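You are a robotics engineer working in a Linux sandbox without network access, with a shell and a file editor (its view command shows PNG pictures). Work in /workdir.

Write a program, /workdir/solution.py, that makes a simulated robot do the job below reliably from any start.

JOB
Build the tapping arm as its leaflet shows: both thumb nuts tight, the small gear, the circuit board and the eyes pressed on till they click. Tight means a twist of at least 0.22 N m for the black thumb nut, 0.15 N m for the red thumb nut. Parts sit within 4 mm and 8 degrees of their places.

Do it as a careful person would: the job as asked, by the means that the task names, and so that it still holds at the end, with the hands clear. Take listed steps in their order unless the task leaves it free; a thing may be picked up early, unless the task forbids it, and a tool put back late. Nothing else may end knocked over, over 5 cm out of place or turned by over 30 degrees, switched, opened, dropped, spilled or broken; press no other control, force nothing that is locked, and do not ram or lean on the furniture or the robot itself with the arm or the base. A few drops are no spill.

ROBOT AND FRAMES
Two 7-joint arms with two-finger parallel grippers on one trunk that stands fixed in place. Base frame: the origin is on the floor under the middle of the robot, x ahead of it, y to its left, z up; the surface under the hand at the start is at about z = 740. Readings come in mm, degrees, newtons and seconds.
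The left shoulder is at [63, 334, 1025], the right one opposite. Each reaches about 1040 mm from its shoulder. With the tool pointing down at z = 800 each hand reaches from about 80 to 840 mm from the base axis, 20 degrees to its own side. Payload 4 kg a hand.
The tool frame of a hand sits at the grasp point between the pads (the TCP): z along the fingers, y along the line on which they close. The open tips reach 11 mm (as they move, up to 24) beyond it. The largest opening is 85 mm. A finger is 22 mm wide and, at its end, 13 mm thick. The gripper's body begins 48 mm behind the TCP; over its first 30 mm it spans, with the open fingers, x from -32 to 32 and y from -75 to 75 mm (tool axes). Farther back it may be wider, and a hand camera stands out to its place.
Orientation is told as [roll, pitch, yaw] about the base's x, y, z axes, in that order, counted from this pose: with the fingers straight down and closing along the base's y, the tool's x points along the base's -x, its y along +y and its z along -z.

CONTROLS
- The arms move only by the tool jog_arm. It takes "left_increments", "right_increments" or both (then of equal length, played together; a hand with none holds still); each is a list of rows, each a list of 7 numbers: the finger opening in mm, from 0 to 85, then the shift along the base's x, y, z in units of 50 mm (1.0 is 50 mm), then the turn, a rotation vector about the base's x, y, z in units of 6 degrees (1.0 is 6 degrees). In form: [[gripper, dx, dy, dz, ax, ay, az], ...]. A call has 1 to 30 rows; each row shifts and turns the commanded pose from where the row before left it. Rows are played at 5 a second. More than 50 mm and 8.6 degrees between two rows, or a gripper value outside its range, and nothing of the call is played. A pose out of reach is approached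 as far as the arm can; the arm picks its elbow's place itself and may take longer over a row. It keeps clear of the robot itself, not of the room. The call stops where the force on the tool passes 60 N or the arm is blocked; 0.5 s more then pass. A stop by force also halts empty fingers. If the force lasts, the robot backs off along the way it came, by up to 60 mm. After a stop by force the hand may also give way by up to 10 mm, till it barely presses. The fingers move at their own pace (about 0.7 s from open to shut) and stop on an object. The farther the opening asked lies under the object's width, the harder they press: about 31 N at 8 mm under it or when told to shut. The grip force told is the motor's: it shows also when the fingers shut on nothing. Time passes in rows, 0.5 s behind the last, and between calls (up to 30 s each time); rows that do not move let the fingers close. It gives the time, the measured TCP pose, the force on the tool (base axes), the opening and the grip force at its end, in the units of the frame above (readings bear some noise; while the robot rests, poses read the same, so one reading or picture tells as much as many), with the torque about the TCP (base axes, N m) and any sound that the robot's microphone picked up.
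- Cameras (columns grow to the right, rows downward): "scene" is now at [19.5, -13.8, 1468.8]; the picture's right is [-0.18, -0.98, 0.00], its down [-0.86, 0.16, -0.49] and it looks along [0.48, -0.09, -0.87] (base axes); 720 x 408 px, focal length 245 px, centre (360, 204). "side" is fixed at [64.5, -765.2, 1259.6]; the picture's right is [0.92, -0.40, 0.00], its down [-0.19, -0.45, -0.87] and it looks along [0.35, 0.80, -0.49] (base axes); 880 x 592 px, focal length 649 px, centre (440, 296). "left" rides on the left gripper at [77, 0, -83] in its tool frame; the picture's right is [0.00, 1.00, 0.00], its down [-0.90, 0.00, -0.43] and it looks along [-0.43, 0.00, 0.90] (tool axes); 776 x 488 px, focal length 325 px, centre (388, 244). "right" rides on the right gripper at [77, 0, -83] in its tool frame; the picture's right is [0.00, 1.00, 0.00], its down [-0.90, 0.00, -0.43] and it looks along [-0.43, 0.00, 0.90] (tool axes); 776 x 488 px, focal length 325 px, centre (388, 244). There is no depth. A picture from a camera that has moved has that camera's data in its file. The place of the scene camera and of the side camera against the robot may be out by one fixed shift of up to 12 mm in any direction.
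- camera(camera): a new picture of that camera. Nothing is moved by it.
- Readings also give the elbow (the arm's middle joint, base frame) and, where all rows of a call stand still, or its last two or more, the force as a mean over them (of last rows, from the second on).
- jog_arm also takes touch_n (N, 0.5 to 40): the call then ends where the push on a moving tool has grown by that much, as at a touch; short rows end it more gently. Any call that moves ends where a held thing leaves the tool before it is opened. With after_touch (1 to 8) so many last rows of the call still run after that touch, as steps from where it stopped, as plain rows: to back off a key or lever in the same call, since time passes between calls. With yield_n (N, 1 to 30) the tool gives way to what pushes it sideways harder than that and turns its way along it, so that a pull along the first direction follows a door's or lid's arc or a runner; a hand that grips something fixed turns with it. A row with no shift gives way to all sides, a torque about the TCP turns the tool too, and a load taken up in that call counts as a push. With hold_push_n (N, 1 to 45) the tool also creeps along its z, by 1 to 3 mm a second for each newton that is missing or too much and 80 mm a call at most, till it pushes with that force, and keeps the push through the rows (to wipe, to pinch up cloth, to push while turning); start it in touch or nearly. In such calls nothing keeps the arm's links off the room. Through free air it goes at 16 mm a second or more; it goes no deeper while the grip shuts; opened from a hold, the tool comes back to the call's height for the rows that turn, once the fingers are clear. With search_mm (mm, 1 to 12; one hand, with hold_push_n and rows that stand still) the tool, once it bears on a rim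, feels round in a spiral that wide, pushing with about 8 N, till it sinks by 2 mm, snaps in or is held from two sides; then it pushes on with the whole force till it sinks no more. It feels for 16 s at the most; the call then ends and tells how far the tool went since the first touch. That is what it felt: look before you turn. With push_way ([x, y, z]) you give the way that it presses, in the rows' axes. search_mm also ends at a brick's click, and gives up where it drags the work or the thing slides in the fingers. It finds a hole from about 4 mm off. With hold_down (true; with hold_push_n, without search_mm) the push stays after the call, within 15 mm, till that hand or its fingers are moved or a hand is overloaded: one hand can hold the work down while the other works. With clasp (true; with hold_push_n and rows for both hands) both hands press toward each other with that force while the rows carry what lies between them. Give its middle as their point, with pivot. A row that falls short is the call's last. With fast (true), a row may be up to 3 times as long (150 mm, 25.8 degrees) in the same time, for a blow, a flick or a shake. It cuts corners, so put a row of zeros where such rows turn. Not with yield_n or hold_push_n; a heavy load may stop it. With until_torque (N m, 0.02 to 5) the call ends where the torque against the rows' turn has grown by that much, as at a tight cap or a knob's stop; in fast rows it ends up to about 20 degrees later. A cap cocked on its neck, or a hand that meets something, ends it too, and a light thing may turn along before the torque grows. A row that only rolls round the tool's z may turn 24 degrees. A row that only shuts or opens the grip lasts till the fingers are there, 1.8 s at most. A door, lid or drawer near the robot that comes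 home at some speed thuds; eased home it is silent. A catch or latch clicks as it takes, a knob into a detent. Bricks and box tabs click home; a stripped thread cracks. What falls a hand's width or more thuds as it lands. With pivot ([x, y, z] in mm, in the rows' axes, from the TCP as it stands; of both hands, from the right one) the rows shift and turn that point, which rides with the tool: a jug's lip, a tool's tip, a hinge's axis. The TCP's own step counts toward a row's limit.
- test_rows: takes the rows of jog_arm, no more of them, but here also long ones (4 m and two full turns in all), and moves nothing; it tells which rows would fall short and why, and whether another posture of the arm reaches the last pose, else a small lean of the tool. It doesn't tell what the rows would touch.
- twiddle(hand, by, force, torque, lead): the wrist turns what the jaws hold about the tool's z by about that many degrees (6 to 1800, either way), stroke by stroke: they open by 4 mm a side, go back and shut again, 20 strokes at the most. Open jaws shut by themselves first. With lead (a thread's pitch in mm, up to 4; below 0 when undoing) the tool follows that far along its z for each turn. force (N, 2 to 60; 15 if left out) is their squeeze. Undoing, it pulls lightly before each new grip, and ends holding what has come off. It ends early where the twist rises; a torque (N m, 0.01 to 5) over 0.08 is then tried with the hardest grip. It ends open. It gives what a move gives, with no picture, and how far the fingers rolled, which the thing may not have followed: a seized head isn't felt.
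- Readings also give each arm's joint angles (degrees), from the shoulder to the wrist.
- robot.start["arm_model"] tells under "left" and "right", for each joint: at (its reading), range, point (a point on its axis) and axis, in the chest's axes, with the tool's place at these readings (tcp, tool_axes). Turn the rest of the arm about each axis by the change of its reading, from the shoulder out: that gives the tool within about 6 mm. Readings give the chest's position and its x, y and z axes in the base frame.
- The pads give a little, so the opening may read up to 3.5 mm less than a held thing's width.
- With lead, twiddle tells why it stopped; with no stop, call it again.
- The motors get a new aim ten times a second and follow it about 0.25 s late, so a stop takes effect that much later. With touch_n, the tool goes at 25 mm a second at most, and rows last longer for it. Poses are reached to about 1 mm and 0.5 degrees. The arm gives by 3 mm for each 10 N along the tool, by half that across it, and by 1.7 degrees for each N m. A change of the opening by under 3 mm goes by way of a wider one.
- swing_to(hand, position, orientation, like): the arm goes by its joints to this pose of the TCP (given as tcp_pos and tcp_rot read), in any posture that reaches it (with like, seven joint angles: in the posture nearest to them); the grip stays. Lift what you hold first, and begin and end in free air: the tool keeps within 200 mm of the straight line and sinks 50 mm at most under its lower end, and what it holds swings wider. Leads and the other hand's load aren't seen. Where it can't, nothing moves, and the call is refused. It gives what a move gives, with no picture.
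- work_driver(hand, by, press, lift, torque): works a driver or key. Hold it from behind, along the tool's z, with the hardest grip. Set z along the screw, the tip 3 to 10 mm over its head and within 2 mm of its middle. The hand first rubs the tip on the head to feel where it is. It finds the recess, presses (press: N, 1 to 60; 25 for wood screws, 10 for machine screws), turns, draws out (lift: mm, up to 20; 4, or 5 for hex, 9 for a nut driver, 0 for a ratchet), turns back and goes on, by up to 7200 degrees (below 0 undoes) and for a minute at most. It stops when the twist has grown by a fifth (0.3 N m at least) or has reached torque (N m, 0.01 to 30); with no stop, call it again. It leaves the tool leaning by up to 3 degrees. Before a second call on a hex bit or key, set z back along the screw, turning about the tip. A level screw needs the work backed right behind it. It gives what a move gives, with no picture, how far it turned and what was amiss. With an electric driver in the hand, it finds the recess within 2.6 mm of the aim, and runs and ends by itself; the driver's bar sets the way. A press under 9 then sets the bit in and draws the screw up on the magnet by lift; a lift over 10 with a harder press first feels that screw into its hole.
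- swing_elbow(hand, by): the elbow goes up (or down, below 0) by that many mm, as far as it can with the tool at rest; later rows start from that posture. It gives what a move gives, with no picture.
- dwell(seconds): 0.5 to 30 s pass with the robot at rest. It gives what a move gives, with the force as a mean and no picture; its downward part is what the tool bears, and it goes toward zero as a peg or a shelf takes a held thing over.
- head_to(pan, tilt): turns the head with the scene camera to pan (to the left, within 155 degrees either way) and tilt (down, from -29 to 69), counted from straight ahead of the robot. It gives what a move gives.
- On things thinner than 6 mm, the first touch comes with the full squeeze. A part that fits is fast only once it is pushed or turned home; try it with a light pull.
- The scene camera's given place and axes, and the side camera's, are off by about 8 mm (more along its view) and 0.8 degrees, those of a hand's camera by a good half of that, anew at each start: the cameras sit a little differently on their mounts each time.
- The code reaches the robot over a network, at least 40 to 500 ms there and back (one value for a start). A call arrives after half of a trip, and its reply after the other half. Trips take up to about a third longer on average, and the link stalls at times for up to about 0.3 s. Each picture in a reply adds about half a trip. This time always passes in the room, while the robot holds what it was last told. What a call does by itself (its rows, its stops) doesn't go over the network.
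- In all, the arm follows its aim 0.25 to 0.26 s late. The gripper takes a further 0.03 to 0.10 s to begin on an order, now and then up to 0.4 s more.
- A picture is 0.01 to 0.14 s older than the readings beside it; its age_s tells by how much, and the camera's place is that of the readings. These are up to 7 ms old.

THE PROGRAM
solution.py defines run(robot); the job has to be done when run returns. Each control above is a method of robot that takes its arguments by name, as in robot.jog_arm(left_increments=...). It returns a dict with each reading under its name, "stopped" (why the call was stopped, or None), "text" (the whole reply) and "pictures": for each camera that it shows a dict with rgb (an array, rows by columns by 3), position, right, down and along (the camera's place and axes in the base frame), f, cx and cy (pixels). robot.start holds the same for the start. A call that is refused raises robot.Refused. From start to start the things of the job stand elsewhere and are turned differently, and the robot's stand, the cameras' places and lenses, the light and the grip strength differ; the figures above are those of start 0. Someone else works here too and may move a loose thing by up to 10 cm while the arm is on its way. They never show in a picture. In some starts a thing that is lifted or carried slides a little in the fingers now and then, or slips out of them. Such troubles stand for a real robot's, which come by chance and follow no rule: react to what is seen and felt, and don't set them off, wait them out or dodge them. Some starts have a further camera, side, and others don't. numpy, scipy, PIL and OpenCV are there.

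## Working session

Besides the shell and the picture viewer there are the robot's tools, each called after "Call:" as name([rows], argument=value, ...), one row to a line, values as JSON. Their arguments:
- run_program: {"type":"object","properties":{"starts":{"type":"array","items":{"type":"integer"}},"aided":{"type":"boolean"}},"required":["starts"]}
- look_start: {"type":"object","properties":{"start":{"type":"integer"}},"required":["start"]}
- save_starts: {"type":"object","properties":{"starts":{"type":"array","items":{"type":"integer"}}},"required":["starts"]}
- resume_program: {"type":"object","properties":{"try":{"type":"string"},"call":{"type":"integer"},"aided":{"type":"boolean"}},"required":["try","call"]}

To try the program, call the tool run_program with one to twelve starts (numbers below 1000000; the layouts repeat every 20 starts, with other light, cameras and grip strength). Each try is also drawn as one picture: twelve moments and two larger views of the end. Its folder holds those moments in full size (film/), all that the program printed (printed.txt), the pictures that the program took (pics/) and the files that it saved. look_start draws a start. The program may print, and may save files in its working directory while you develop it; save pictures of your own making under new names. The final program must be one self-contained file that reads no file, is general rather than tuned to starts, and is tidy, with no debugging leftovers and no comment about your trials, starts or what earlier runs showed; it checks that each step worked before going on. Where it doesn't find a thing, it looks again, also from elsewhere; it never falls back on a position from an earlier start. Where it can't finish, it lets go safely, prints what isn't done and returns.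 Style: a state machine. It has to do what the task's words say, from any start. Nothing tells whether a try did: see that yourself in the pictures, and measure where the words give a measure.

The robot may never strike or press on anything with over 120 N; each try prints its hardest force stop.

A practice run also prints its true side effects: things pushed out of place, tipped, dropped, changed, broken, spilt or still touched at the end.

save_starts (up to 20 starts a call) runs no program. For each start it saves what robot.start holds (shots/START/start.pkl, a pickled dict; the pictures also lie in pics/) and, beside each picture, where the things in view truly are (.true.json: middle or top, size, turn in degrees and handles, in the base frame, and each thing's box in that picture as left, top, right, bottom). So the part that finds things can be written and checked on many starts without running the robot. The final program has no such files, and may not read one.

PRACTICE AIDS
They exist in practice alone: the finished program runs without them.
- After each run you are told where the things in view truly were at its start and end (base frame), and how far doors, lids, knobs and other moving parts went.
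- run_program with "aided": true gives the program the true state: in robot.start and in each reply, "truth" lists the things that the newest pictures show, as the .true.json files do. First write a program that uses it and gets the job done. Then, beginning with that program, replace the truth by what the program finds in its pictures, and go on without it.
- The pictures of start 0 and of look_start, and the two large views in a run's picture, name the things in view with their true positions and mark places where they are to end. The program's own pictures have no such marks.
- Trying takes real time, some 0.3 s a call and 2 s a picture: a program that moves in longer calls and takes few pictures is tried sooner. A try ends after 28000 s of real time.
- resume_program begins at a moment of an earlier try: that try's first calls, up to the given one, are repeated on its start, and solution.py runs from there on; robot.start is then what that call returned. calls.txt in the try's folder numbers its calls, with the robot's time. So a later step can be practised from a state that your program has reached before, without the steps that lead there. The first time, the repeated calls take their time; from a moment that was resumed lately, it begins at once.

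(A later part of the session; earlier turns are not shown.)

View /workdir/runs/024_start103/film.png

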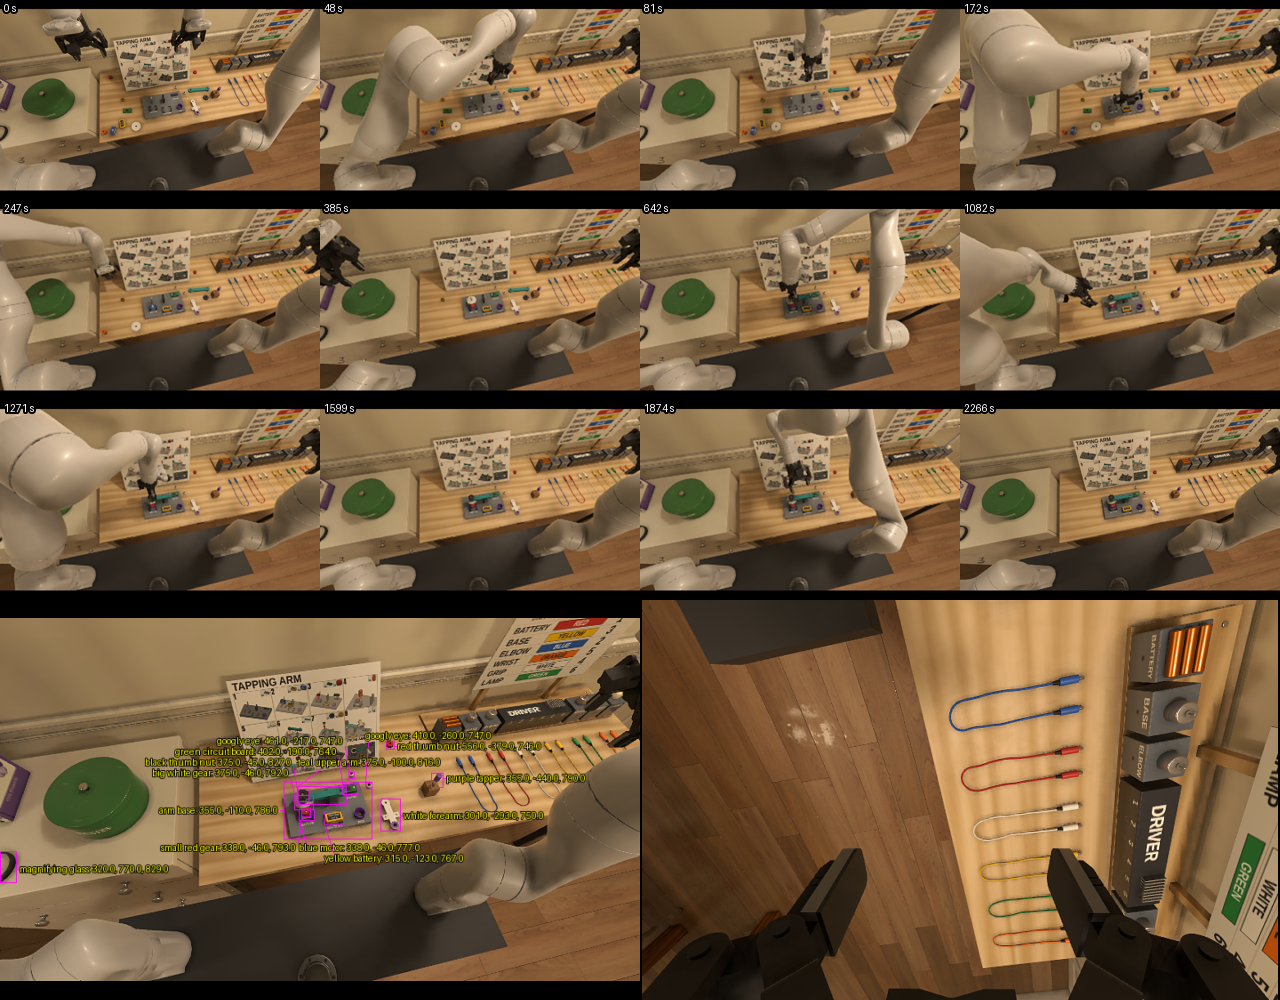

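```bash
cd /workdir; wc -l src/*.py; cat src/60_job.py
```

```text
    18 src/00_head.py
   243 src/10_geom.py
   156 src/20_kit.py
   177 src/30_space.py
   282 src/35_plan.py
   141 src/40_arm.py
   153 src/50_view.py
   176 src/55_colour.py
   191 src/57_fallen.py
   336 src/58_place.py
   575 src/60_job.py
  2448 total


# --------------------------------------------------------------------------
# The job, as a state machine: each state is a method that returns the next
# --------------------------------------------------------------------------

# Places on the bench, from its near left corner, at which each hand looks.
SIGHTS = {"left": [(120, -130), (350, -90)], "right": [(120, -720), (360, -690)]}
PATIENCE, TIME_LIMIT = 30, 2700  # The job is given up after so many attempts at one part, or so many seconds
FAINT, PLAIN = 0.6, 1.0  # The merits from which a fallen part is worth a closer look, and counts as found


class Setback(Exception):
    """Something did not go as planned; the job goes on from what is known."""


class Defeat(Exception):
    """The job cannot be finished."""


class Job:
    def __init__(self, robot):
        self.link, self.place = Link(robot), Workplace()
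        self.arms = {side: Arm(self.link, side) for side in SIDES}
        self.cameras = {name: Camera(name) for name in ("scene", *SIDES)}
        # The part in work, its grasp, its pose in the jaws, where it came from, and where
        # it is to be set down if it does not go to its seat.
        self.part = self.grasp = self.held = self.origin = self.spot = None
        # How many parts are on, the new attempts since the last of them, those with the present grasp,
        # and how often the forearm has been swung back.
        self.done = self.attempts = self.misses = self.swings = 0
        self.seat_checked = self.nut_in_doubt = self.beaten = False

    def run(self):
        state = self.prepare
        while state:
            try:
                state = state()
            except Exception as trouble:
                print(f"{state.__name__}: {trouble}")
                self.attempts += 1
                if self.beaten or state == self.withdraw:
                    state = self.report if state == self.withdraw else self.withdraw
                elif isinstance(trouble, Defeat) or self.attempts > PATIENCE:
                    state, self.beaten = self.give_up, True
                else:
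                    state = self.recover

    # ---- Means that the states share

    @property
    def arm(self):
        return self.arms[self.grasp.side]

    def loaded(self, arm):
        return self.held is not None and arm is self.arm

    def check(self, stopped):
        if stopped:
            raise Setback(stopped)

    def route(self, arm, goal, opening=0):
        load = apply(self.held, self.part.shape.bulk) if self.loaded(arm) else None
        relief = self.place.relief(self.part.pose) if self.loaded(arm) else self.place.relief()
        return find_route(arm.side, arm.stance, goal, relief, max(arm.width, opening), load)

    def follow(self, arm, goal, opening=None):
        """Takes a hand, and what it holds, along a clear route. False if there is none."""
        route = self.route(arm, goal, opening or 0)
        if route is None or not arm.reaches(route):
            return False
        if self.loaded(arm):
            self.check(arm.move(*route, pace=15, rest=1))
        else:
            self.check(arm.move(route[0]) or arm.move(*route[1:], opening=opening, rest=1))
        return True

    def travel(self, arm, goal, opening=None):
        """The same, with the other hand out of the way, and by way of the home posture if need be."""
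        if goal is not PARKING[arm.side]:
            self.make_room(arm)
        if (arm.wound_up and self.held is None) or not self.follow(arm, goal, opening):
            if not self.follow(arm, HOMES[arm.side]):
                arm.shift((0, 0, max(0, 1060 - arm.stance[2])))
                self.follow(arm, HOMES[arm.side])
            self.check(arm.swing_home())
            if not self.follow(arm, goal, opening):
                raise Setback("there is no clear way")

    def park(self, arm):
        if not arm.parked:
            self.travel(arm, PARKING[arm.side])

    def make_room(self, arm):
        for other in self.arms.values():
            if other is not arm:
                self.park(other)

    def look(self, arm):
        if self.held is not None:
            self.part.pose = self.arm.tool @ self.held
        picture = self.link.call("camera", camera=arm.side)["pictures"][arm.side]
        return View(self.cameras[arm.side], picture, arm.tool, arm.width)

    def look_at(self, arm, target, distance, twist=None, aside=0.0, eyes=()):
        """A list with a view of the target, empty if the hand cannot get one."""
        stances = viewpoints(arm.side, target, distance, self.place.relief(), [self.place.face], aside, eyes)
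        if twist is not None:
            stances = stances[np.abs(twist_of(arm.side, stances) - twist) < 35]
        for stance in stances[:3]:
            if self.route(arm, stance, 85):
                self.travel(arm, stance, 85 if self.held is None else None)
                return [self.look(arm)]
        return []

    def arms_near(self, point):
        """Both arms, the one that is better placed for that point first."""
        return sorted(self.arms.values(), key=lambda arm: -SIDES[arm.side] * point[1] - 150 * (not arm.parked))

    def look_round(self, target, distance, before=()):
        """Up to three views of the target, each from another side than all before it."""
        views = []
        for arm, _ in itertools.product(self.arms_near(target), range(3)):
            if len(views) < 3:
                views += self.look_at(arm, target, distance, eyes=[view.eye for view in [*before, *views]])
        return views

    def views_of_base(self, target):
        """Views in which the base has been measured: from where the hand is, then from other sides."""
        for twist in (None, 180, 90, 270):
            for view in self.look_at(self.arm, target, 200, twist) if twist else [self.look(self.arm)]:
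                if self.place.track_base(view) or self.place.find_base(view):
                    yield view

    # ---- States: getting to know the workplace

    def prepare(self):
        """Both hands go up, into an elbow-up posture and out of the head's view."""
        for side, arm in self.arms.items():
            arm.move(at_height(arm.stance, HOMES[side][2]), opening=85)
            self.check(arm.swing_home() or arm.move(PARKING[side]))
        return self.overview

    def overview(self):
        for aim in (None, (0, 55), (-20, 48), (20, 48)):
            if aim:
                self.link.call("head_to", pan=aim[0], tilt=aim[1])
            picture = self.link.call("camera", camera="scene")["pictures"]["scene"]
            if self.place.read_overview(View(self.cameras["scene"], picture)):
                return self.survey
        raise Defeat("the base, the bench or the leaflet is not to be seen")

    def survey(self):
        """Each hand's camera is calibrated on the base; then the parts are looked for in all its pictures."""
        place, views = self.place, []
        for side, arm in self.arms.items():
            own = []
            for k, twist in enumerate((60, 120, 180, 180, 240, 300)[::SIDES[side]]):
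                own += self.look_at(arm, apply(place.base, (0, 0, 25)), 270, twist, 90 * (-1) ** k)
            for x, y in SIGHTS[side]:
                own += self.look_at(arm, apply(place.bench, (x, y, 0)), 330)
            if not own or not place.calibrate(own):
                raise Setback(f"the {side} hand's camera did not find the base")
            views += own
        if not place.read_room(views):
            raise Setback("the leaflet or the bench was not found again")
        place.identify(views)
        return self.choose

    def search(self):
        """Looks for parts that have been moved round their last places, then for the needed one all over the bench."""
        place = self.place
        for part in place.moved():
            lead, part.lead = part.lead, None
            for arm in self.arms_near(lead):
                for view in self.look_at(arm, lead, 280, aside=60) if part.pose is None else []:
                    place.review(view)
                    place.identify([view])
        for twist, side in itertools.product((None, 180), SIDES):
            for x, y in [(130, -400 + 100 * SIDES[side])] + SIGHTS[side]:
                if self.part.pose is not None or self.part.askew:
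                    return self.choose
                for view in self.look_at(self.arms[side], apply(place.bench, (x, y, 0)), 280, twist):
                    place.identify([view])
        self.part.askew = self.part.pose is None
        return self.choose

    def inspect(self):
        """Looks for a part that may lie anyhow: from several sides, round where it was and then all over the bench."""
        part, place = self.part, self.place
        leads = [part.lead] if part.lead is not None else [np.r_[xy, TABLE] for xy in part.refuted[-1:]]
        others = list(apply(place.bench, [(x, y, 0) for x in (100, 300) for y in (-130, -400, -670)]))
        for centre in leads + sorted(others, key=lambda point: np.linalg.norm(point - (leads + others)[0])):
            far = self.look_round(centre, 270)
            for view in far:
                place.review(view)
            if len(far) > 1 and place.locate(far, part, centre, 220) > FAINT:
                middle = apply(part.pose, part.shape.middle)
                near = self.look_round(middle, 190, far)
                if place.locate(far[:1] + near if len(near) > 2 else far + near, part, middle, 40) > PLAIN:
                    part.lead = None
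                    place.settle(near or far, part, self.link.clicked)
                    return self.choose
            part.pose = None
        raise Defeat(f"the {part.name} is not to be found")

    # ---- States: fetching a part

    def choose(self):
        """Takes the leaflet's next part and plans how to carry it, if need be by way of a free spot."""
        place = self.place
        self.grasp, self.part = None, next((part for part in place.parts if not part.fitted), None)
        if self.part is None or self.beaten:
            return self.withdraw
        done = place.parts.index(self.part)
        self.attempts, self.done = 0 if done > self.done else self.attempts + 1, max(done, self.done)
        if self.attempts > PATIENCE or self.link.readings["clock"] > TIME_LIMIT:
            raise Defeat(f"the {self.part.name} does not go on")
        part = self.part = next((part for part in place.parts if part.in_the_dark), self.part)
        if part.pose is None or place.moved():
            return self.inspect if part.pose is None and part.askew else self.search
        if not part.askew:
            self.grasp, self.spot = Planner(part, place.relief(part.pose), place.seat(part)).plan(place.bench)
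        return self.approach if self.grasp else self.rescue

    def approach(self):
        """Looks at the part from just above it; it may have been moved meanwhile."""
        part, grasp, arm = self.part, self.grasp, self.arm
        self.travel(arm, grasp.pick + HOVER * UP, grasp.opening)
        view, before = self.look(arm), part.pose
        found = self.place.pinpoint(view, part)
        self.place.review(view)
        if not found or self.place.moved():
            raise Setback("a part is not where it was")
        turn_ = wrap(yaw_of(part.pose) - yaw_of(before), part.kind.period) if part.kind.period else 0.0
        if np.linalg.norm(part.pose[:2, 3] - before[:2, 3]) > 6 or abs(turn_) > 10:
            return self.choose
        grasp.pick = grip_stance(grasp.grip, part.pose, grasp.pick[3] + turn_, grasp.pick[4])
        return self.take

    def rescue(self):
        """Goes for a part that lies askew or in a tight place, with any grip that the arm can carry through."""
        part, place = self.part, self.place
        rescuer = Rescuer(part, place.relief(part.pose), place.seat(part))
        for grasp, spot, onward in rescuer.plans(place.bench, place.relief()):
            arm = self.arms[grasp.side]
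            route = self.route(arm, grasp.pick, grasp.opening)
            if route:
                self.make_room(arm)
            if route and arm.reaches(route + onward):
                self.grasp, self.spot, part.askew = grasp, spot, True
                self.travel(arm, grasp.pick + HOVER * UP, grasp.opening)
                return self.take
        part.lose()
        self.attempts += 7
        raise Setback(f"no hand can take the {part.name}")

    def take(self):
        part, grasp, arm = self.part, self.grasp, self.arm
        above = 40 if part.askew else min(part.shape.high[2] - grasp.grip.floor + 6, 30)
        self.check(arm.move(grasp.pick + (above + 10) * UP, pace=15) or arm.move(grasp.pick + above * UP, pace=5)
                   or arm.move(grasp.pick, pace=3, touch_n=5))
        arm.set_jaws(0)
        if not self.gripping():
            raise Setback(f"the jaws did not close on the {part.name}")
        self.held, self.origin = centred(inverse(arm.tool) @ part.pose, grasp.grip), part.pose
        self.misses, self.seat_checked = 0, False
        self.link.sounds.clear()
        return self.ease_out if part.askew else self.carry

    def gripping(self):
        return (-9 if self.part.askew else -4) < self.arm.width - self.grasp.grip.width < 4 and self.arm.width > 2

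    def ease_out(self):
        """What lay askew may be caught on something, so it is lifted by feel."""
        arm, start, points = self.arm, self.arm.stance, apply(self.part.pose, self.part.shape.bulk)
        rise = max(0, (self.place.relief(self.part.pose).heights(points, 3) - points[:, 2]).max()) + 10
        for _ in range(3):
            stopped = arm.move(start + rise * UP, pace=4, touch_n=6)
            if not stopped:
                return self.carry
            if arm.width < 2:
                raise Setback(stopped)
            if arm.force > 6:
                break
        arm.move(start, pace=3)
        self.held = None
        raise Setback(f"the {self.part.name} is caught")

    # ---- States: putting it on

    def goal(self):
        return self.place.seat(self.part) if self.spot is None else self.spot

    def target(self):
        """The stance that brings the held part to its goal."""
        if self.part.askew and self.spot is not None:
            return self.grasp.place
        return delivery(self.part.kind, self.held, self.goal(), self.grasp.place[3])

    def gap(self):
        return self.arm.stance[2] - self.target()[2]

    def entry(self):
        return self.part.step.entry if self.spot is None else self.part.socket

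    def carry(self):
        part = self.part
        if self.spot is None or not part.askew:
            stance = best_delivery(self.grasp, part.kind, self.held, self.goal(), self.place.relief(part.pose))
            if stance is not None:
                self.grasp.place = stance
            elif self.spot is None:
                return self.take_back
        self.travel(self.arm, self.target() + (self.entry() + ABOVE_ENTRY) * UP)
        return self.align if self.spot is None else self.set_down

    def take_back(self):
        """The part goes back to where it was, to be taken anew."""
        self.spot, self.grasp.place = self.origin, self.grasp.pick
        self.part.failures.append(self.grasp)
        return self.carry

    def set_down(self):
        self.lower_to(-5)
        if self.part.socket:
            self.sink(10)
        return self.release

    def measure(self):
        """Measures the part in the jaws, the base and the part's parent in one picture. Gives the
        view, and whether base and parent can be relied on."""
        part, place, arm = self.part, self.place, self.arm
        view = self.look(arm)
        place.track_held(view, part, arm.tool, self.grasp.grip)
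        self.held = inverse(arm.tool) @ part.pose
        return view, place.track_base(view) or self.seat_checked, place.track_parent(view, part) or self.seat_checked

    def align(self):
        _, base_seen, parent_seen = self.measure()
        if not (base_seen and parent_seen):
            return self.find_seat
        self.check(self.arm.home_in(self.target() + (self.entry() + 4) * UP, touch_n=5))
        return self.lower

    def find_seat(self):
        """Looks at base and parent from farther off. A parent that is gone has to be put on again first."""
        place, base_seen = self.place, False
        self.rise(ABOVE_ENTRY + 50)
        for twist in (None, 100, 260):
            for view in self.look_at(self.arm, place.base[:3, 3], 240 if base_seen else 330, twist):
                if place.track_base(view) or place.find_base(view):
                    base_seen, self.seat_checked = True, place.track_parent(view, self.part)
                if self.seat_checked:
                    return self.carry
        if not base_seen:
            raise Defeat("the base is not to be found")
        place.parent(self.part).lose(fallen=True)
        return self.take_back

    def lower_to(self, gap):
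        """Goes down to that gap, or till the part touches."""
        if self.gap() > gap:
            self.arm.shift((0, 0, gap - self.gap()), pace=1.5, touch_n=3)

    def sink(self, to_gap):
        """The like, but where the part stops short, the hand feels for the way in."""
        for feel in (True, True, False):
            self.lower_to(max(to_gap - 12, -4))
            if self.gap() <= to_gap or self.link.clicked:
                return
            if feel:
                self.arm.push(6, search_mm=min(3 + 2 * max(self.misses, 0), 8))
        if self.gap() > to_gap + 2.5:
            raise Setback(f"the {self.part.name} stopped {self.gap():.1f} mm short")

    def lower(self):
        self.link.sounds.clear()
        if self.part.name == "tapper":
            return self.thread_through
        self.sink(self.part.step.rest[1] + 1.5)
        return self.release if self.link.clicked else self.verify

    def thread_through(self):
        """The tapper goes into the forearm's hole, swings the forearm over the cup, and goes down into that.
        Once in, it is not drawn out again, as it would take the forearm along."""
        arm = self.arm
        self.sink(48)
        error = apply(self.place.base, (*CUP, 0)) - (arm.tool @ self.held)[:3, 3]
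        arm.shift((*error[:2], 0), pace=1)
        self.lower_to(-4)
        if self.gap() > 10 and arm.width > 2:
            arm.push(7, yield_n=2)
        return self.release

    def verify(self):
        """Before the jaws open: the part has to be seen at its seat."""
        part, step = self.part, self.part.step
        view, base_seen, _ = self.measure()
        if not base_seen:
            return self.find_seat
        error = (part.pose - self.goal())[:3, 3] - (0, 0, np.clip(self.gap(), *step.rest))
        if np.linalg.norm(np.cross(error, unit(part.pose[:3, 3] - view.eye))) > 3.5:
            raise Setback(f"the {part.name} is not at its seat")
        return self.regrip if step.clicks or step.thread else self.release

    def regrip(self):
        """A part that has slid down between the pads is taken anew where it rests, before it is pressed or turned."""
        part, arm, grip = self.part, self.arm, self.grasp.grip
        slide = arm.stance[2] - grip_stance(grip, part.pose, *arm.stance[3:])[2]
        if slide > 3.5:
            arm.set_jaws(grip.width + PLAY_AT_PLACE)
            arm.shift((0, 0, 1 - slide), pace=1.5, touch_n=4)
            arm.set_jaws(0)
            self.held = inverse(arm.tool) @ part.pose
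        return self.press if part.step.clicks else self.tighten

    def press(self):
        for newtons in (6, 10, 14, 18, 22, 26):
            if not self.link.clicked:
                self.arm.push(newtons, rows=4, yield_n=3)
            if not self.link.clicked and self.gap() < -12:
                raise Setback(f"the {self.part.name} met nothing")
        self.arm.push(1)
        if not self.link.clicked:
            raise Setback(f"the {self.part.name} did not click")
        return self.release

    def twist(self, most):
        """Turns the nut on, by about that many degrees at most. Gives how far, and whether it is tight."""
        step, rolled, tight = self.part.step, 0.0, False
        for _ in range(10):
            if not tight and rolled < most:
                reply = self.link.call("twiddle", hand=self.arm.side, by=720, torque=step.torque, lead=step.lead)
                rolled += abs(reply["fingers rolled"])
                tight = "torque asked for" in (reply["stopped"] or "")
        return rolled, tight

    def tighten(self):
        """Turns the nut down till it is tight. One that binds early, or never takes, comes off again."""
        step, arm = self.part.step, self.arm
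        needed = 360 * step.thread / step.lead
        rolled, tight = self.twist(needed + 900)
        if tight and (needed - rolled) * step.lead / 360 < 2.5:
            return self.release
        if tight:
            self.link.call("twiddle", hand=arm.side, by=-min(rolled + 360, 1800), lead=-step.lead)
        arm.set_jaws(0)
        raise Setback(f"the {step.name} did not take its thread")

    def release(self):
        part, arm = self.part, self.arm
        arm.set_jaws(max(arm.width, self.grasp.grip.width + PLAY_AT_PLACE))
        if self.spot is None and part.step.clicks and not self.link.clicked:
            arm.set_jaws(0)
            raise Setback(f"the {part.name} came off again")
        part.pose, self.held = pose(self.goal()[:3, 3], yaw=yaw_of(arm.tool @ self.held)), None
        if self.spot is None:
            part.fitted, part.askew = True, False
        elif part.askew:
            part.lose(fallen=True)
        self.check(arm.shift((0, 0, HOVER), pace=12))
        return self.confirm if part.fitted else self.choose

    def confirm(self):
        """The part has to have stayed at its seat; it is looked at from other sides if that is in doubt.
        One that has clicked or is tight cannot have left it."""
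        part, place = self.part, self.place
        for view in self.views_of_base(part.pose[:3, 3]):
            if place.track_fitted(view, part) and (part.step.clicks or place.track_parent(view, part)):
                break
        else:
            if not (part.step.clicks or part.step.thread):
                part.lose(fallen=True)
                raise Setback(f"the {part.name} has not stayed at its seat")
        return self.check_swing if part.name == "red nut" else self.choose

    def check_swing(self):
        """The red nut may have swung the forearm along, and with it the tapper out of the cup's middle."""
        forearm = self.place.part("forearm")
        for view in self.views_of_base(forearm.pose[:3, 3]):
            if self.place.track_fitted(view, forearm):
                return self.swing_back if np.linalg.norm(self.place.swing()) > 2.4 and self.swings < 2 else self.choose
        return self.choose

    def swing_back(self):
        """Leads the tapper back by its knob."""
        tapper, arm, swing = self.place.part("tapper"), self.arm, self.place.swing()
        grip, tapper.pose = tapper.kind.grips[0], self.place.seat(tapper)
        stances, cost = grip_options(arm.side, tapper.kind, grip, tapper.pose, 0, self.place.relief(tapper.pose), 16)
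        self.swings += 1
        if not np.isfinite(cost.min()):
            return self.choose
        stance = stances[np.argmin(cost + np.abs(stances[:, 3] - self.grasp.place[3]) / 200)]
        self.travel(arm, stance + 35 * UP, grip.width + 16)
        self.check(arm.move(stance + 3 * UP, pace=3, touch_n=5))
        arm.set_jaws(0)
        self.nut_in_doubt = True
        arm.shift(-swing - unit(swing), pace=0.5)
        arm.set_jaws(grip.width + 16)
        self.check(arm.shift((0, 0, HOVER), pace=12))
        return self.retighten

    def retighten(self):
        """The nut may have turned back with the forearm, so it is tried again."""
        nut, arm, grip = self.part, self.arm, self.grasp.grip
        view = next(self.views_of_base(nut.pose[:3, 3]), None)
        if view:
            self.place.track_fitted(view, nut)
        stance = grip_stance(grip, nut.pose, self.grasp.place[3], 0)
        self.travel(arm, stance + 35 * UP, grip.width + PLAY_AT_PLACE)
        self.check(arm.home_in(stance + 15 * UP) or arm.move(stance + UP, pace=3, touch_n=5))
        arm.set_jaws(0)
        self.nut_in_doubt = not self.twist(360)[1]
        arm.set_jaws(max(arm.width, grip.width + PLAY_AT_PLACE))
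        self.check(arm.shift((0, 0, HOVER), pace=12))
        return self.check_swing

    # ---- States: setbacks and the end

    def rise(self, above_entry):
        self.arm.shift((0, 0, max(0, self.entry() + above_entry - self.gap())), pace=8)

    def recover(self):
        """Gets the hand clear, and goes on with what it holds or begins the part anew."""
        if self.place.rough:
            return self.prepare if self.place.base is None else self.overview
        if self.grasp is None:
            return self.choose
        part, arm = self.part, self.arm
        if self.held is not None and arm.width > 2:
            self.rise(ABOVE_ENTRY)
            self.misses += 1
            again = self.misses <= (4 if part.name == "tapper" else 1) and self.gripping()
            return self.carry if again else self.take_back
        if self.held is not None:
            part.pose, self.held = arm.tool @ self.held, None
            part.lose(fallen=True)
            arm.shift((0, 0, HOVER))
        else:
            part.failures.append(self.grasp)
            if part.askew and part.pose is not None:
                part.lose()
            arm.set_jaws(max(arm.width, self.grasp.opening))
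            arm.shift((0, 0, 30))
        return self.choose

    def give_up(self):
        """What is in the hand goes back to where it came from."""
        if self.held is None or self.arm.width < 2:
            return self.withdraw
        self.rise(ABOVE_ENTRY)
        return self.take_back

    def withdraw(self):
        """Both hands go clear; what one of them still holds is first lowered onto whatever is under it."""
        for arm in self.arms.values():
            if arm.opening == 0:
                if arm.width > 3:
                    arm.shift((0, 0, TABLE - arm.stance[2]), pace=3, touch_n=3)
                arm.set_jaws(arm.width + PLAY_AT_PLACE)
                arm.shift((0, 0, HOVER))
        self.held = None
        for arm in self.arms.values():
            self.park(arm)
        return self.report

    def report(self):
        missing = [part.name for part in self.place.parts if not part.fitted]
        missing += ["tightening the red nut anew"] if self.nut_in_doubt else []
        print("Not done: " + ", ".join(missing) if missing else "The tapping arm is built.")


def run(robot):
    Job(robot).run()
```

```bash
cd /workdir; cat src/58_place.py; cat dev/ed.py
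```

```text
# --------------------------------------------------------------------------
# What is known of the workplace, and how pictures add to it
# --------------------------------------------------------------------------

LIKELY = 0.45  # The agreement of colours from which a thing counts as found
CLEAR, SHARP = 0.22, 0.38  # The share of its edges that has to show with its colours, and without them
ON_A_LEVEL = (3, 3, 0, 0, 0, 5)
UNKNOWN_THINGS = Shape([box(BENCH_DEPTH + 40, 1500, 0, 100, "wood", (BENCH_DEPTH / 2, -730))])


class Part:
    """A part of the kit. Its pose is None while it is not known where it is. It is `askew`
    unless it is known to stand upright on a level."""

    def __init__(self, step):
        self.step, self.name, self.kind = step, step.name, KINDS[step.name]
        self.shape, self.colour = self.kind.shape, self.kind.shape.solids[0].colour
        self.pose = self.lead = None
        self.refuted, self.failures = [], []
        self.askew = self.fitted = False

    @property
    def socket(self):
        """How deep it stands in its block."""
        return 35 if self.name == "tapper" and not self.askew else 0

    @property
    def foot(self):
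        return TABLE + (5 if self.socket else 0)

    @property
    def in_the_dark(self):
        """Whether it may stand up from the bench at an unknown place."""
        return self.pose is None and (self.askew or self.name == "tapper")

    def lose(self, fallen=False):
        """It is not where it was; that place is the lead for the search."""
        self.lead, self.pose, self.fitted = apply(self.pose, self.shape.middle), None, False
        self.lead[2] = min(self.lead[2], TABLE + 20)
        self.refuted += [] if fallen else [self.lead[:2]]
        self.askew |= fallen or len(self.refuted) > 2

    def trust(self, T):
        """Less for a place where it has been sought in vain."""
        return 0.7 ** sum(np.linalg.norm(apply(T, self.shape.middle)[:2] - place) < 8 for place in self.refuted)


class Workplace:
    def __init__(self):
        self.bench = self.leaflet = self.base = self.block = None
        self.parts = [Part(step) for step in STEPS]
        self.rough = True

    def part(self, name):
        return next(part for part in self.parts if part.name == name)

    def parent(self, part):
        """The part that carries its seat; None if the base does."""
        return None if part.step.parent == "base" else self.part(part.step.parent)

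    def moved(self):
        """The parts that are gone from their places, and have not been sought yet."""
        return [part for part in self.parts if part.lead is not None and not part.askew]

    def has_seat(self, part):
        return all(other.fitted for other in self.parts[:self.parts.index(part)])

    def seat(self, part):
        """The upright pose of a part under the mouth of its guide."""
        step, height = part.step, TABLE
        parent = self.parent(part).pose if self.parent(part) else self.base
        mouth = parent @ shifted(step.seat, (0, 0, step.entry))
        while step.parent != "base":
            height, step = height + step.seat[2, 3], self.part(step.parent).step
        return pose((*mouth[:2, 3], height + step.seat[2, 3]), yaw=yaw_of(mouth))

    def swing(self):
        """How far the forearm has swung the tapper out of the cup's middle."""
        forearm = self.part("forearm").pose
        across = pose(yaw=yaw_of(forearm))[:3, 1]
        return across * (across @ (self.seat(self.part("tapper"))[:3, 3] - apply(self.base, (*CUP, 0))))

    def things(self, *without):
        """Shapes and poses of the loose things on the bench."""
        found = [(part.shape, part.pose) for part in self.parts] + [(BASE, self.base), (BLOCK, self.block)]
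        return [(shape, T) for shape, T in found if T is not None and not any(T is other for other in without)]

    @property
    def face(self):
        return FACE, self.leaflet @ FACE_ON_LEAFLET

    @property
    def fixtures(self):
        return [(SURROUNDINGS, self.bench), (LEAFLET, self.leaflet)]

    def screens(self, *without):
        """All that may hide something from a camera."""
        return self.things(*without) + [self.face]

    def relief(self, *without):
        bodies = self.things(*without) + self.fixtures
        if self.rough:
            bodies += [(LEAFLET, shifted(self.leaflet, (-20, y, 0))) for y in (-20, 20)]
        if self.rough or any(part.in_the_dark for part in self.parts):
            bodies.append((UNKNOWN_THINGS, self.bench))
        return Relief(bodies)

    def move_base(self, T):
        for part in self.parts:
            if part.fitted:
                part.pose = T @ inverse(self.base) @ part.pose
        self.base = T

    def read_overview(self, view):
        """Finds base, bench and leaflet roughly, in a picture of the whole bench."""
        if not learn_wood([view], (500, 0), 330):
            return False
        found = [match([view], BASE, T, 45, 180) for T in patches([view], BASE, TABLE, (150, -500), (950, 500), 3)]
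        base_score, base = max(found, key=lambda option: option[0], default=(0, None))
        if base_score < 0.6:
            return False
        _, bench = match([view], BENCH, pose(base[:3, 3] + [-200, 400, 0]), 300, 0)
        bench_score, bench = match([view], BENCH, bench, 40, 0, probes=border_probes)
        behind_base = shifted(bench, (385, -380, 0)) @ FACE_ON_LEAFLET
        face_score, face = match([view], FACE, behind_base, 35, 6, [(BASE, base)], probes=border_probes)
        self.base, self.bench, self.leaflet = base, bench, face @ inverse(FACE_ON_LEAFLET)
        return min(bench_score, face_score) > 0.2

    def calibrate(self, views):
        """Finds the base and the camera's place on its mount, from one hand's pictures of the base."""
        camera, guess, corners = views[0].camera, self.base, BASE.solids[0].corners[4:]
        camera.mount = pose()
        if not learn_wood(views, guess[:2, 3], 250):
            return False
        views = [view for view in views if verdict([view], BASE, guess)[1] > 0.5]
        found = [(view, *match([view], BASE, guess, 36, 5, depth=True)) for view in views]
        found = [(view, view.project(apply(T, corners))) for view, score, T in found if score > LIKELY]
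        if len(found) < 3:
            return False

        def misfit(x):
            camera.mount = nudged(pose(), x[6:])
            errors = [view.project(apply(nudged(guess, x[:6]), corners)) - pixels for view, pixels in found]
            return np.r_[np.ravel(errors) / 2, x / [30, 30, 1e-3, 1e-3, 1e-3, 5, 5, 5, 8, 0.6, 0.6, 0.6]]

        x = np.zeros(12)
        for _ in range(3):
            rates = np.array([misfit(x + step) - misfit(x) for step in 1e-3 * np.eye(12)]).T / 1e-3
            x = x - np.linalg.lstsq(rates, misfit(x), rcond=None)[0]
        camera.mount = nudged(pose(), x[6:])
        fit = fit_edges([view for view, _ in found], BASE, nudged(guess, x[:6]), (3, 3, 0, 0, 0, 1),
                        reaches=(6, 5, 4, 4, 3, 3, 2, 2, 2, 1.5, 1.5, 1.5), mount_freedom=(4, 4, 8, 0.5, 0.5, 0.5))
        if fit.support < CLEAR:
            return False
        if self.rough:
            shift = fit.pose[:3, 3] - guess[:3, 3]
            self.bench, self.leaflet = shifted(self.bench, shift), shifted(self.leaflet, shift)
        self.base = fit.pose
        return True

    def read_room(self, views):
        """Finds leaflet and bench exactly."""
        others = [(BASE, self.base)]
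        face_score, face = match(views, *self.face, 25, 3, others, probes=border_probes)
        bench_score, bench = match(views, BENCH, self.bench, 30, 0, others + [(FACE, face)], probes=border_probes)
        if min(face_score, bench_score) > 0.3:
            self.leaflet, self.bench, self.rough = face @ inverse(FACE_ON_LEAFLET), bench, False
        return not self.rough

    def candidates(self, views, part):
        """Scores and poses of what might be that part."""
        shape, others, corner = part.shape, self.screens(), self.bench[:2, 3]
        screens, taken = [self.face, (PLATE_ONLY, self.base)], Relief(self.things(self.block) + self.fixtures)
        count = 6 if part.colour in ("white", "black") else 4
        low, high = corner + [0, -980], corner + [BENCH_DEPTH, 0]
        for guess in patches(views, shape, part.foot, low, high, count, screens, taken):
            best = best_views(views, shape, guess, others, 3)
            if best:
                score, T = match(best[:1], shape, guess, 0.6 * shape.radius + 5, part.kind.period / 2, others)
                score = score > 0.3 and np.mean([match([view], shape, T, 3.9, 0, others)[0] for view in best])
                if score > 0.3 and part.socket:
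                    block = shifted(T, (0, 0, TABLE - part.foot))
                    score *= ramp(match(best, BLOCK, block, 2, 45, self.screens(self.block))[0], 0, 0.5)
                if score > 0.3 and not taken.heights(T[:3, 3], 3):
                    fit = fit_lying(best[0], part.kind, T, others)
                    yield math.sqrt(score * fit.support), fit.pose

    def identify(self, views):
        """Looks for the parts whose places are not known. No two of them get the same place."""
        missing = [part for part in self.parts if part.pose is None and not part.askew]
        places, options = [], {}
        for name, part in {part.name: part for part in missing}.items():
            for score, T in self.candidates(views, part):
                if score < 0.4:
                    continue
                near = [np.linalg.norm(T[:2, 3] - place) < 12 for place in places]
                if not any(near):
                    places.append(T[:2, 3])
                key = name, (near + [True]).index(True)
                score *= part.trust(T)
                options[key] = max(options.get(key, (0, None)), (score, T), key=lambda option: option[0])
        table = np.array([[options.get((part.name, k), (0,))[0] for k in range(len(places))] for part in missing])
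        for row, column in zip(*linear_sum_assignment(table.reshape(len(missing), len(places)), maximize=True)):
            if table[row, column] > 0:
                missing[row].pose, missing[row].lead = options[missing[row].name, column][1], None
        tapper = self.part("tapper")
        if tapper in missing and tapper.pose is not None:
            self.block = match(views, BLOCK, pose((*tapper.pose[:2, 3], TABLE)), 2, 45, self.screens(self.block))[1]

    def locate(self, views, part, around, reach):
        """Gives a part that may lie anyhow its likeliest pose within reach of a place, and tells its merit."""
        part.pose = None
        hunt = Hunt(views, part.shape, self)
        found = [hunt.improved(hunt.scattered(middle)) for middle in hunt.heaps(around, reach, 3)]
        if self.has_seat(part) and np.linalg.norm(self.seat(part)[:2, 3] - around[:2]) < reach:
            merit, T = hunt.improved(np.array([shifted(self.seat(part), (0, 0, z)) for z in part.step.rest]), 0.3)
            found.append((merit + 0.6 * (part.name == "tapper"), T))  # Little of the tapper shows at its seat
        merit, part.pose = max(found, key=lambda option: option[0] * part.trust(option[1]), default=(0, None))
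        return merit

    def settle(self, views, part, clicked):
        """Sees whether the part so found is at its seat or stands upright on the bench or the plate."""
        shape, T, others = part.shape, part.pose, self.screens(part.pose)
        if part.kind.two_sided and T[2, 2] < 0:
            part.pose = T = T @ pose(2 * shape.middle * [0, 0, 1], turn([180, 0, 0]))
        if self.has_seat(part) and (clicked if part.step.clicks else not part.step.thread):
            seat = self.seat(part)
            angle, period = yaw_of(T) - yaw_of(seat), part.kind.period
            seat = turned(seat, period * round(angle / period) if period else angle)
            error = np.linalg.norm(apply(seat, shape.corners) - apply(T, shape.corners), axis=1).max()
            if error < (10 if part.step.clicks else 3 + np.linalg.norm(shape.high - shape.low) / 30):
                part.pose, part.fitted, part.askew = seat, True, False
                return
        relief, middle = Relief(self.things(T)), apply(T, shape.middle)
        for level in (TABLE, TABLE + PLATE) if tilt_of(T) < 20 and part.name != "tapper" else ():
            flat = pose((*middle[:2], level), yaw=yaw_of(T)) @ pose(-shape.middle * [1, 1, 0])
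            ground = np.maximum(relief.heights(apply(flat, shape.bulk), 0), TABLE)
            if np.abs(apply(flat - T, shape.corners)[:, 2]).max() < 5.5 and np.abs(ground - level).max() < 1:
                part.pose, part.askew = fit_edges(views, shape, flat, ON_A_LEVEL, others).pose, False

    def review(self, view):
        """Notes the loose parts that are gone from where the view shows their places."""
        for part in self.parts:
            if part.pose is not None and not part.fitted and not part.askew:
                others = self.screens(part.pose, self.block)
                near = np.linalg.norm(view.eye - part.pose[:3, 3]) < 260
                if near and verdict([view], part.shape, part.pose, others)[1] > 0.9:
                    if (match([view], part.shape, part.pose, 4.5, 0, others)[0] < 0.15
                            and fit_lying(view, part.kind, part.pose, others).support < SHARP):
                        part.lose()

    def pinpoint(self, view, part):
        """Measures a loose part in a picture from close by. False if it is not about where it was."""
        others = self.screens(part.pose, self.block)
        score, T = match([view], part.shape, part.pose, 10, 12 if part.kind.period else 0, others)
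        twins = [twin for twin in self.parts
                 if twin is not part and twin.colour == part.colour and twin.kind.teeth and part.kind.teeth]
        fit, *rivals = (fit_lying(view, each.kind, T if score > 0.3 else part.pose, others) for each in [part] + twins)
        if fit.support > max([CLEAR if score > 0.3 else SHARP] + [rival.support for rival in rivals]):
            part.pose = fit.pose
            return True
        for each in [part] + twins if score > 0.3 else [part]:
            if each.pose is not None and not each.fitted:
                each.lose()
        return False

    def track_base(self, view):
        """Brings the base's pose up to date from a picture from close by."""
        firm = [(BASE, self.base)] + [(part.shape, part.pose) for part in self.parts
                                      if part.fitted and part.step.parent == "base" and not part.kind.teeth]
        whole = Assembly([(shape, inverse(self.base) @ T) for shape, T in firm])
        fit = fit_edges([view], whole, self.base, (2, 2, 0, 0, 0, 1), self.screens(*(T for _, T in firm)),
                        trials=nudges(x=(0, -3, 3), y=(0, -3, 3)), reaches=(6, 4, 3, 2, 2, 1.5, 1.5))
        if fit.support > 0.25:
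            self.move_base(fit.pose)
        return fit.support > 0.25

    def find_base(self, view):
        """The like from farther off, for a base that has been moved."""
        before = self.base
        score, T = match([view], BASE, before, 130, 45, [self.face])
        self.move_base(T)
        if score > 0.3 and self.track_base(view):
            return True
        self.move_base(before)
        return False

    def track_fitted(self, view, part):
        """The like for a part that has been put on; the forearm may swing and droop, the tapper lean."""
        axes, freedom, trials = pose(), (1.5, 1.5, 0.2, 0, 0, 3), nudges(yaw=tooth_turns(part.kind))
        if part.name == "forearm":
            axes, freedom = pose((-37.5, 0, 7)), (0.5, 0.5, 0.5, 1, 3, 6)
            trials = nudges(yaw=(0, -2, 2, -4, 4, -7, 7), pitch=(0, 3, -3))
        elif part.name == "tapper":
            axes, freedom, trials = pose((0, 0, 60)), (2, 2, 0.5, 3, 3, 0), nudges(x=(0, -2, 2), y=(0, -2, 2))
        others = self.screens(part.pose)
        fit = fit_edges([view], part.shape, part.pose, freedom, others, axes, trials)
        found = fit.support > 0.3 and fit.support + 0.2 * verdict([view], part.shape, fit.pose, others)[0] > 0.4
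        if found:
            part.pose = fit.pose
        return found

    def track_parent(self, view, part):
        """The like for the part's parent. One that a nut holds is there even if it does not show."""
        parent = self.parent(part)
        if parent is None or self.track_fitted(view, parent):
            return True
        return any(step.thread for step in STEPS[STEPS.index(parent.step):STEPS.index(part.step)])

    def track_held(self, view, part, tool, grip):
        """The like for the part in the jaws, which may have slid between the pads."""
        pinch, fits = tool @ pose((0, 0, tip_reach(grip.width) - 8)), []
        for slide in (0, 4.5, 7, 9.5, 12, -4.5, -7, -9.5):
            T, play = shifted(part.pose, (0, 0, -slide)), 0.3 if slide else 1.0
            freedom = play, 0.3, 1.3 - 0.8 * play, 0.5, 5 if part.askew else 2, 10 if part.kind.teeth else 1
            trials = nudges(x=(0,) if slide else (0, -2, 2), yaw=tooth_turns(part.kind),
                            pitch=(0, -3, 3, -6, 6) if part.askew else (0,))
            fits.append(fit_edges([view], part.shape, T, freedom, (), inverse(T) @ pinch, trials))
        best = max(fits, key=lambda fit: fit.support + 0.04 * (fit is fits[0]))
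        if best.support > CLEAR:
            part.pose = best.pose


def tooth_turns(kind):
    """Turns that between them bring a toothed outline near to any position of its teeth."""
    return list(np.linspace(-180, 180, 4, endpoint=False) / kind.teeth) if kind.teeth else [0.0]


def fit_lying(view, kind, T, others):
    """The best fit of a part that lies about at T, whichever way round."""
    turns = tooth_turns(kind) + ([180] if kind.period == 360 else [])
    trials = nudges(x=(0, -1.5, 1.5), y=(0, -1.5, 1.5))
    fits = [fit_edges([view], kind.shape, turned(T, turn_), ON_A_LEVEL, others, trials=trials) for turn_ in turns]
    return max(fits, key=lambda fit: fit.count + 200 * verdict([view], kind.shape, fit.pose, others)[0])
def edit(f,*pairs):
    s=open(f).read()
    for a,b in pairs:
        assert s.count(a)==1,(f,s.count(a),a[:70])
        s=s.replace(a,b)
    open(f,'w').write(s)
def between(f,a,b,new):
    s=open(f).read(); assert s.count(a)==1,(f,s.count(a),a); i=s.index(a); j=s.index(b,i+1) if b else len(s)
    open(f,'w').write(s[:i]+new+s[j:])
```

```bash
cd /workdir; cat runs/024_start103/printed.txt | tail -30; grep -n -i twiddle runs/024_start103/calls.txt | cut -c1-260; grep -n -i twiddle runs/024_start100/calls.txt | cut -c1-260
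```

```text
tighten: the black nut did not take its thread
ease_out: the black nut is caught
ease_out: the black nut is caught
take: the jaws did not close on the black nut
take: the jaws did not close on the black nut
take: the jaws did not close on the black nut
ease_out: the black nut is caught
inspect: the black nut is not to be found
Not done: black nut, forearm, tapper, red nut, eye, eye
275:275 575.3 s twiddle
276:276 641.5 s twiddle
277:277 707.6 s twiddle
278:278 772.2 s twiddle
279:279 833.0 s twiddle
280:280 892.3 s twiddle
281:281 894.4 s twiddle
282:282 896.5 s twiddle
283:283 898.7 s twiddle
284:284 900.8 s twiddle
273:273 713.5 s twiddle
274:274 774.8 s twiddle
275:275 836.3 s twiddle
276:276 849.4 s twiddle
364:364 1118.5 s twiddle
365:365 1182.7 s twiddle
387:387 1276.3 s twiddle
```

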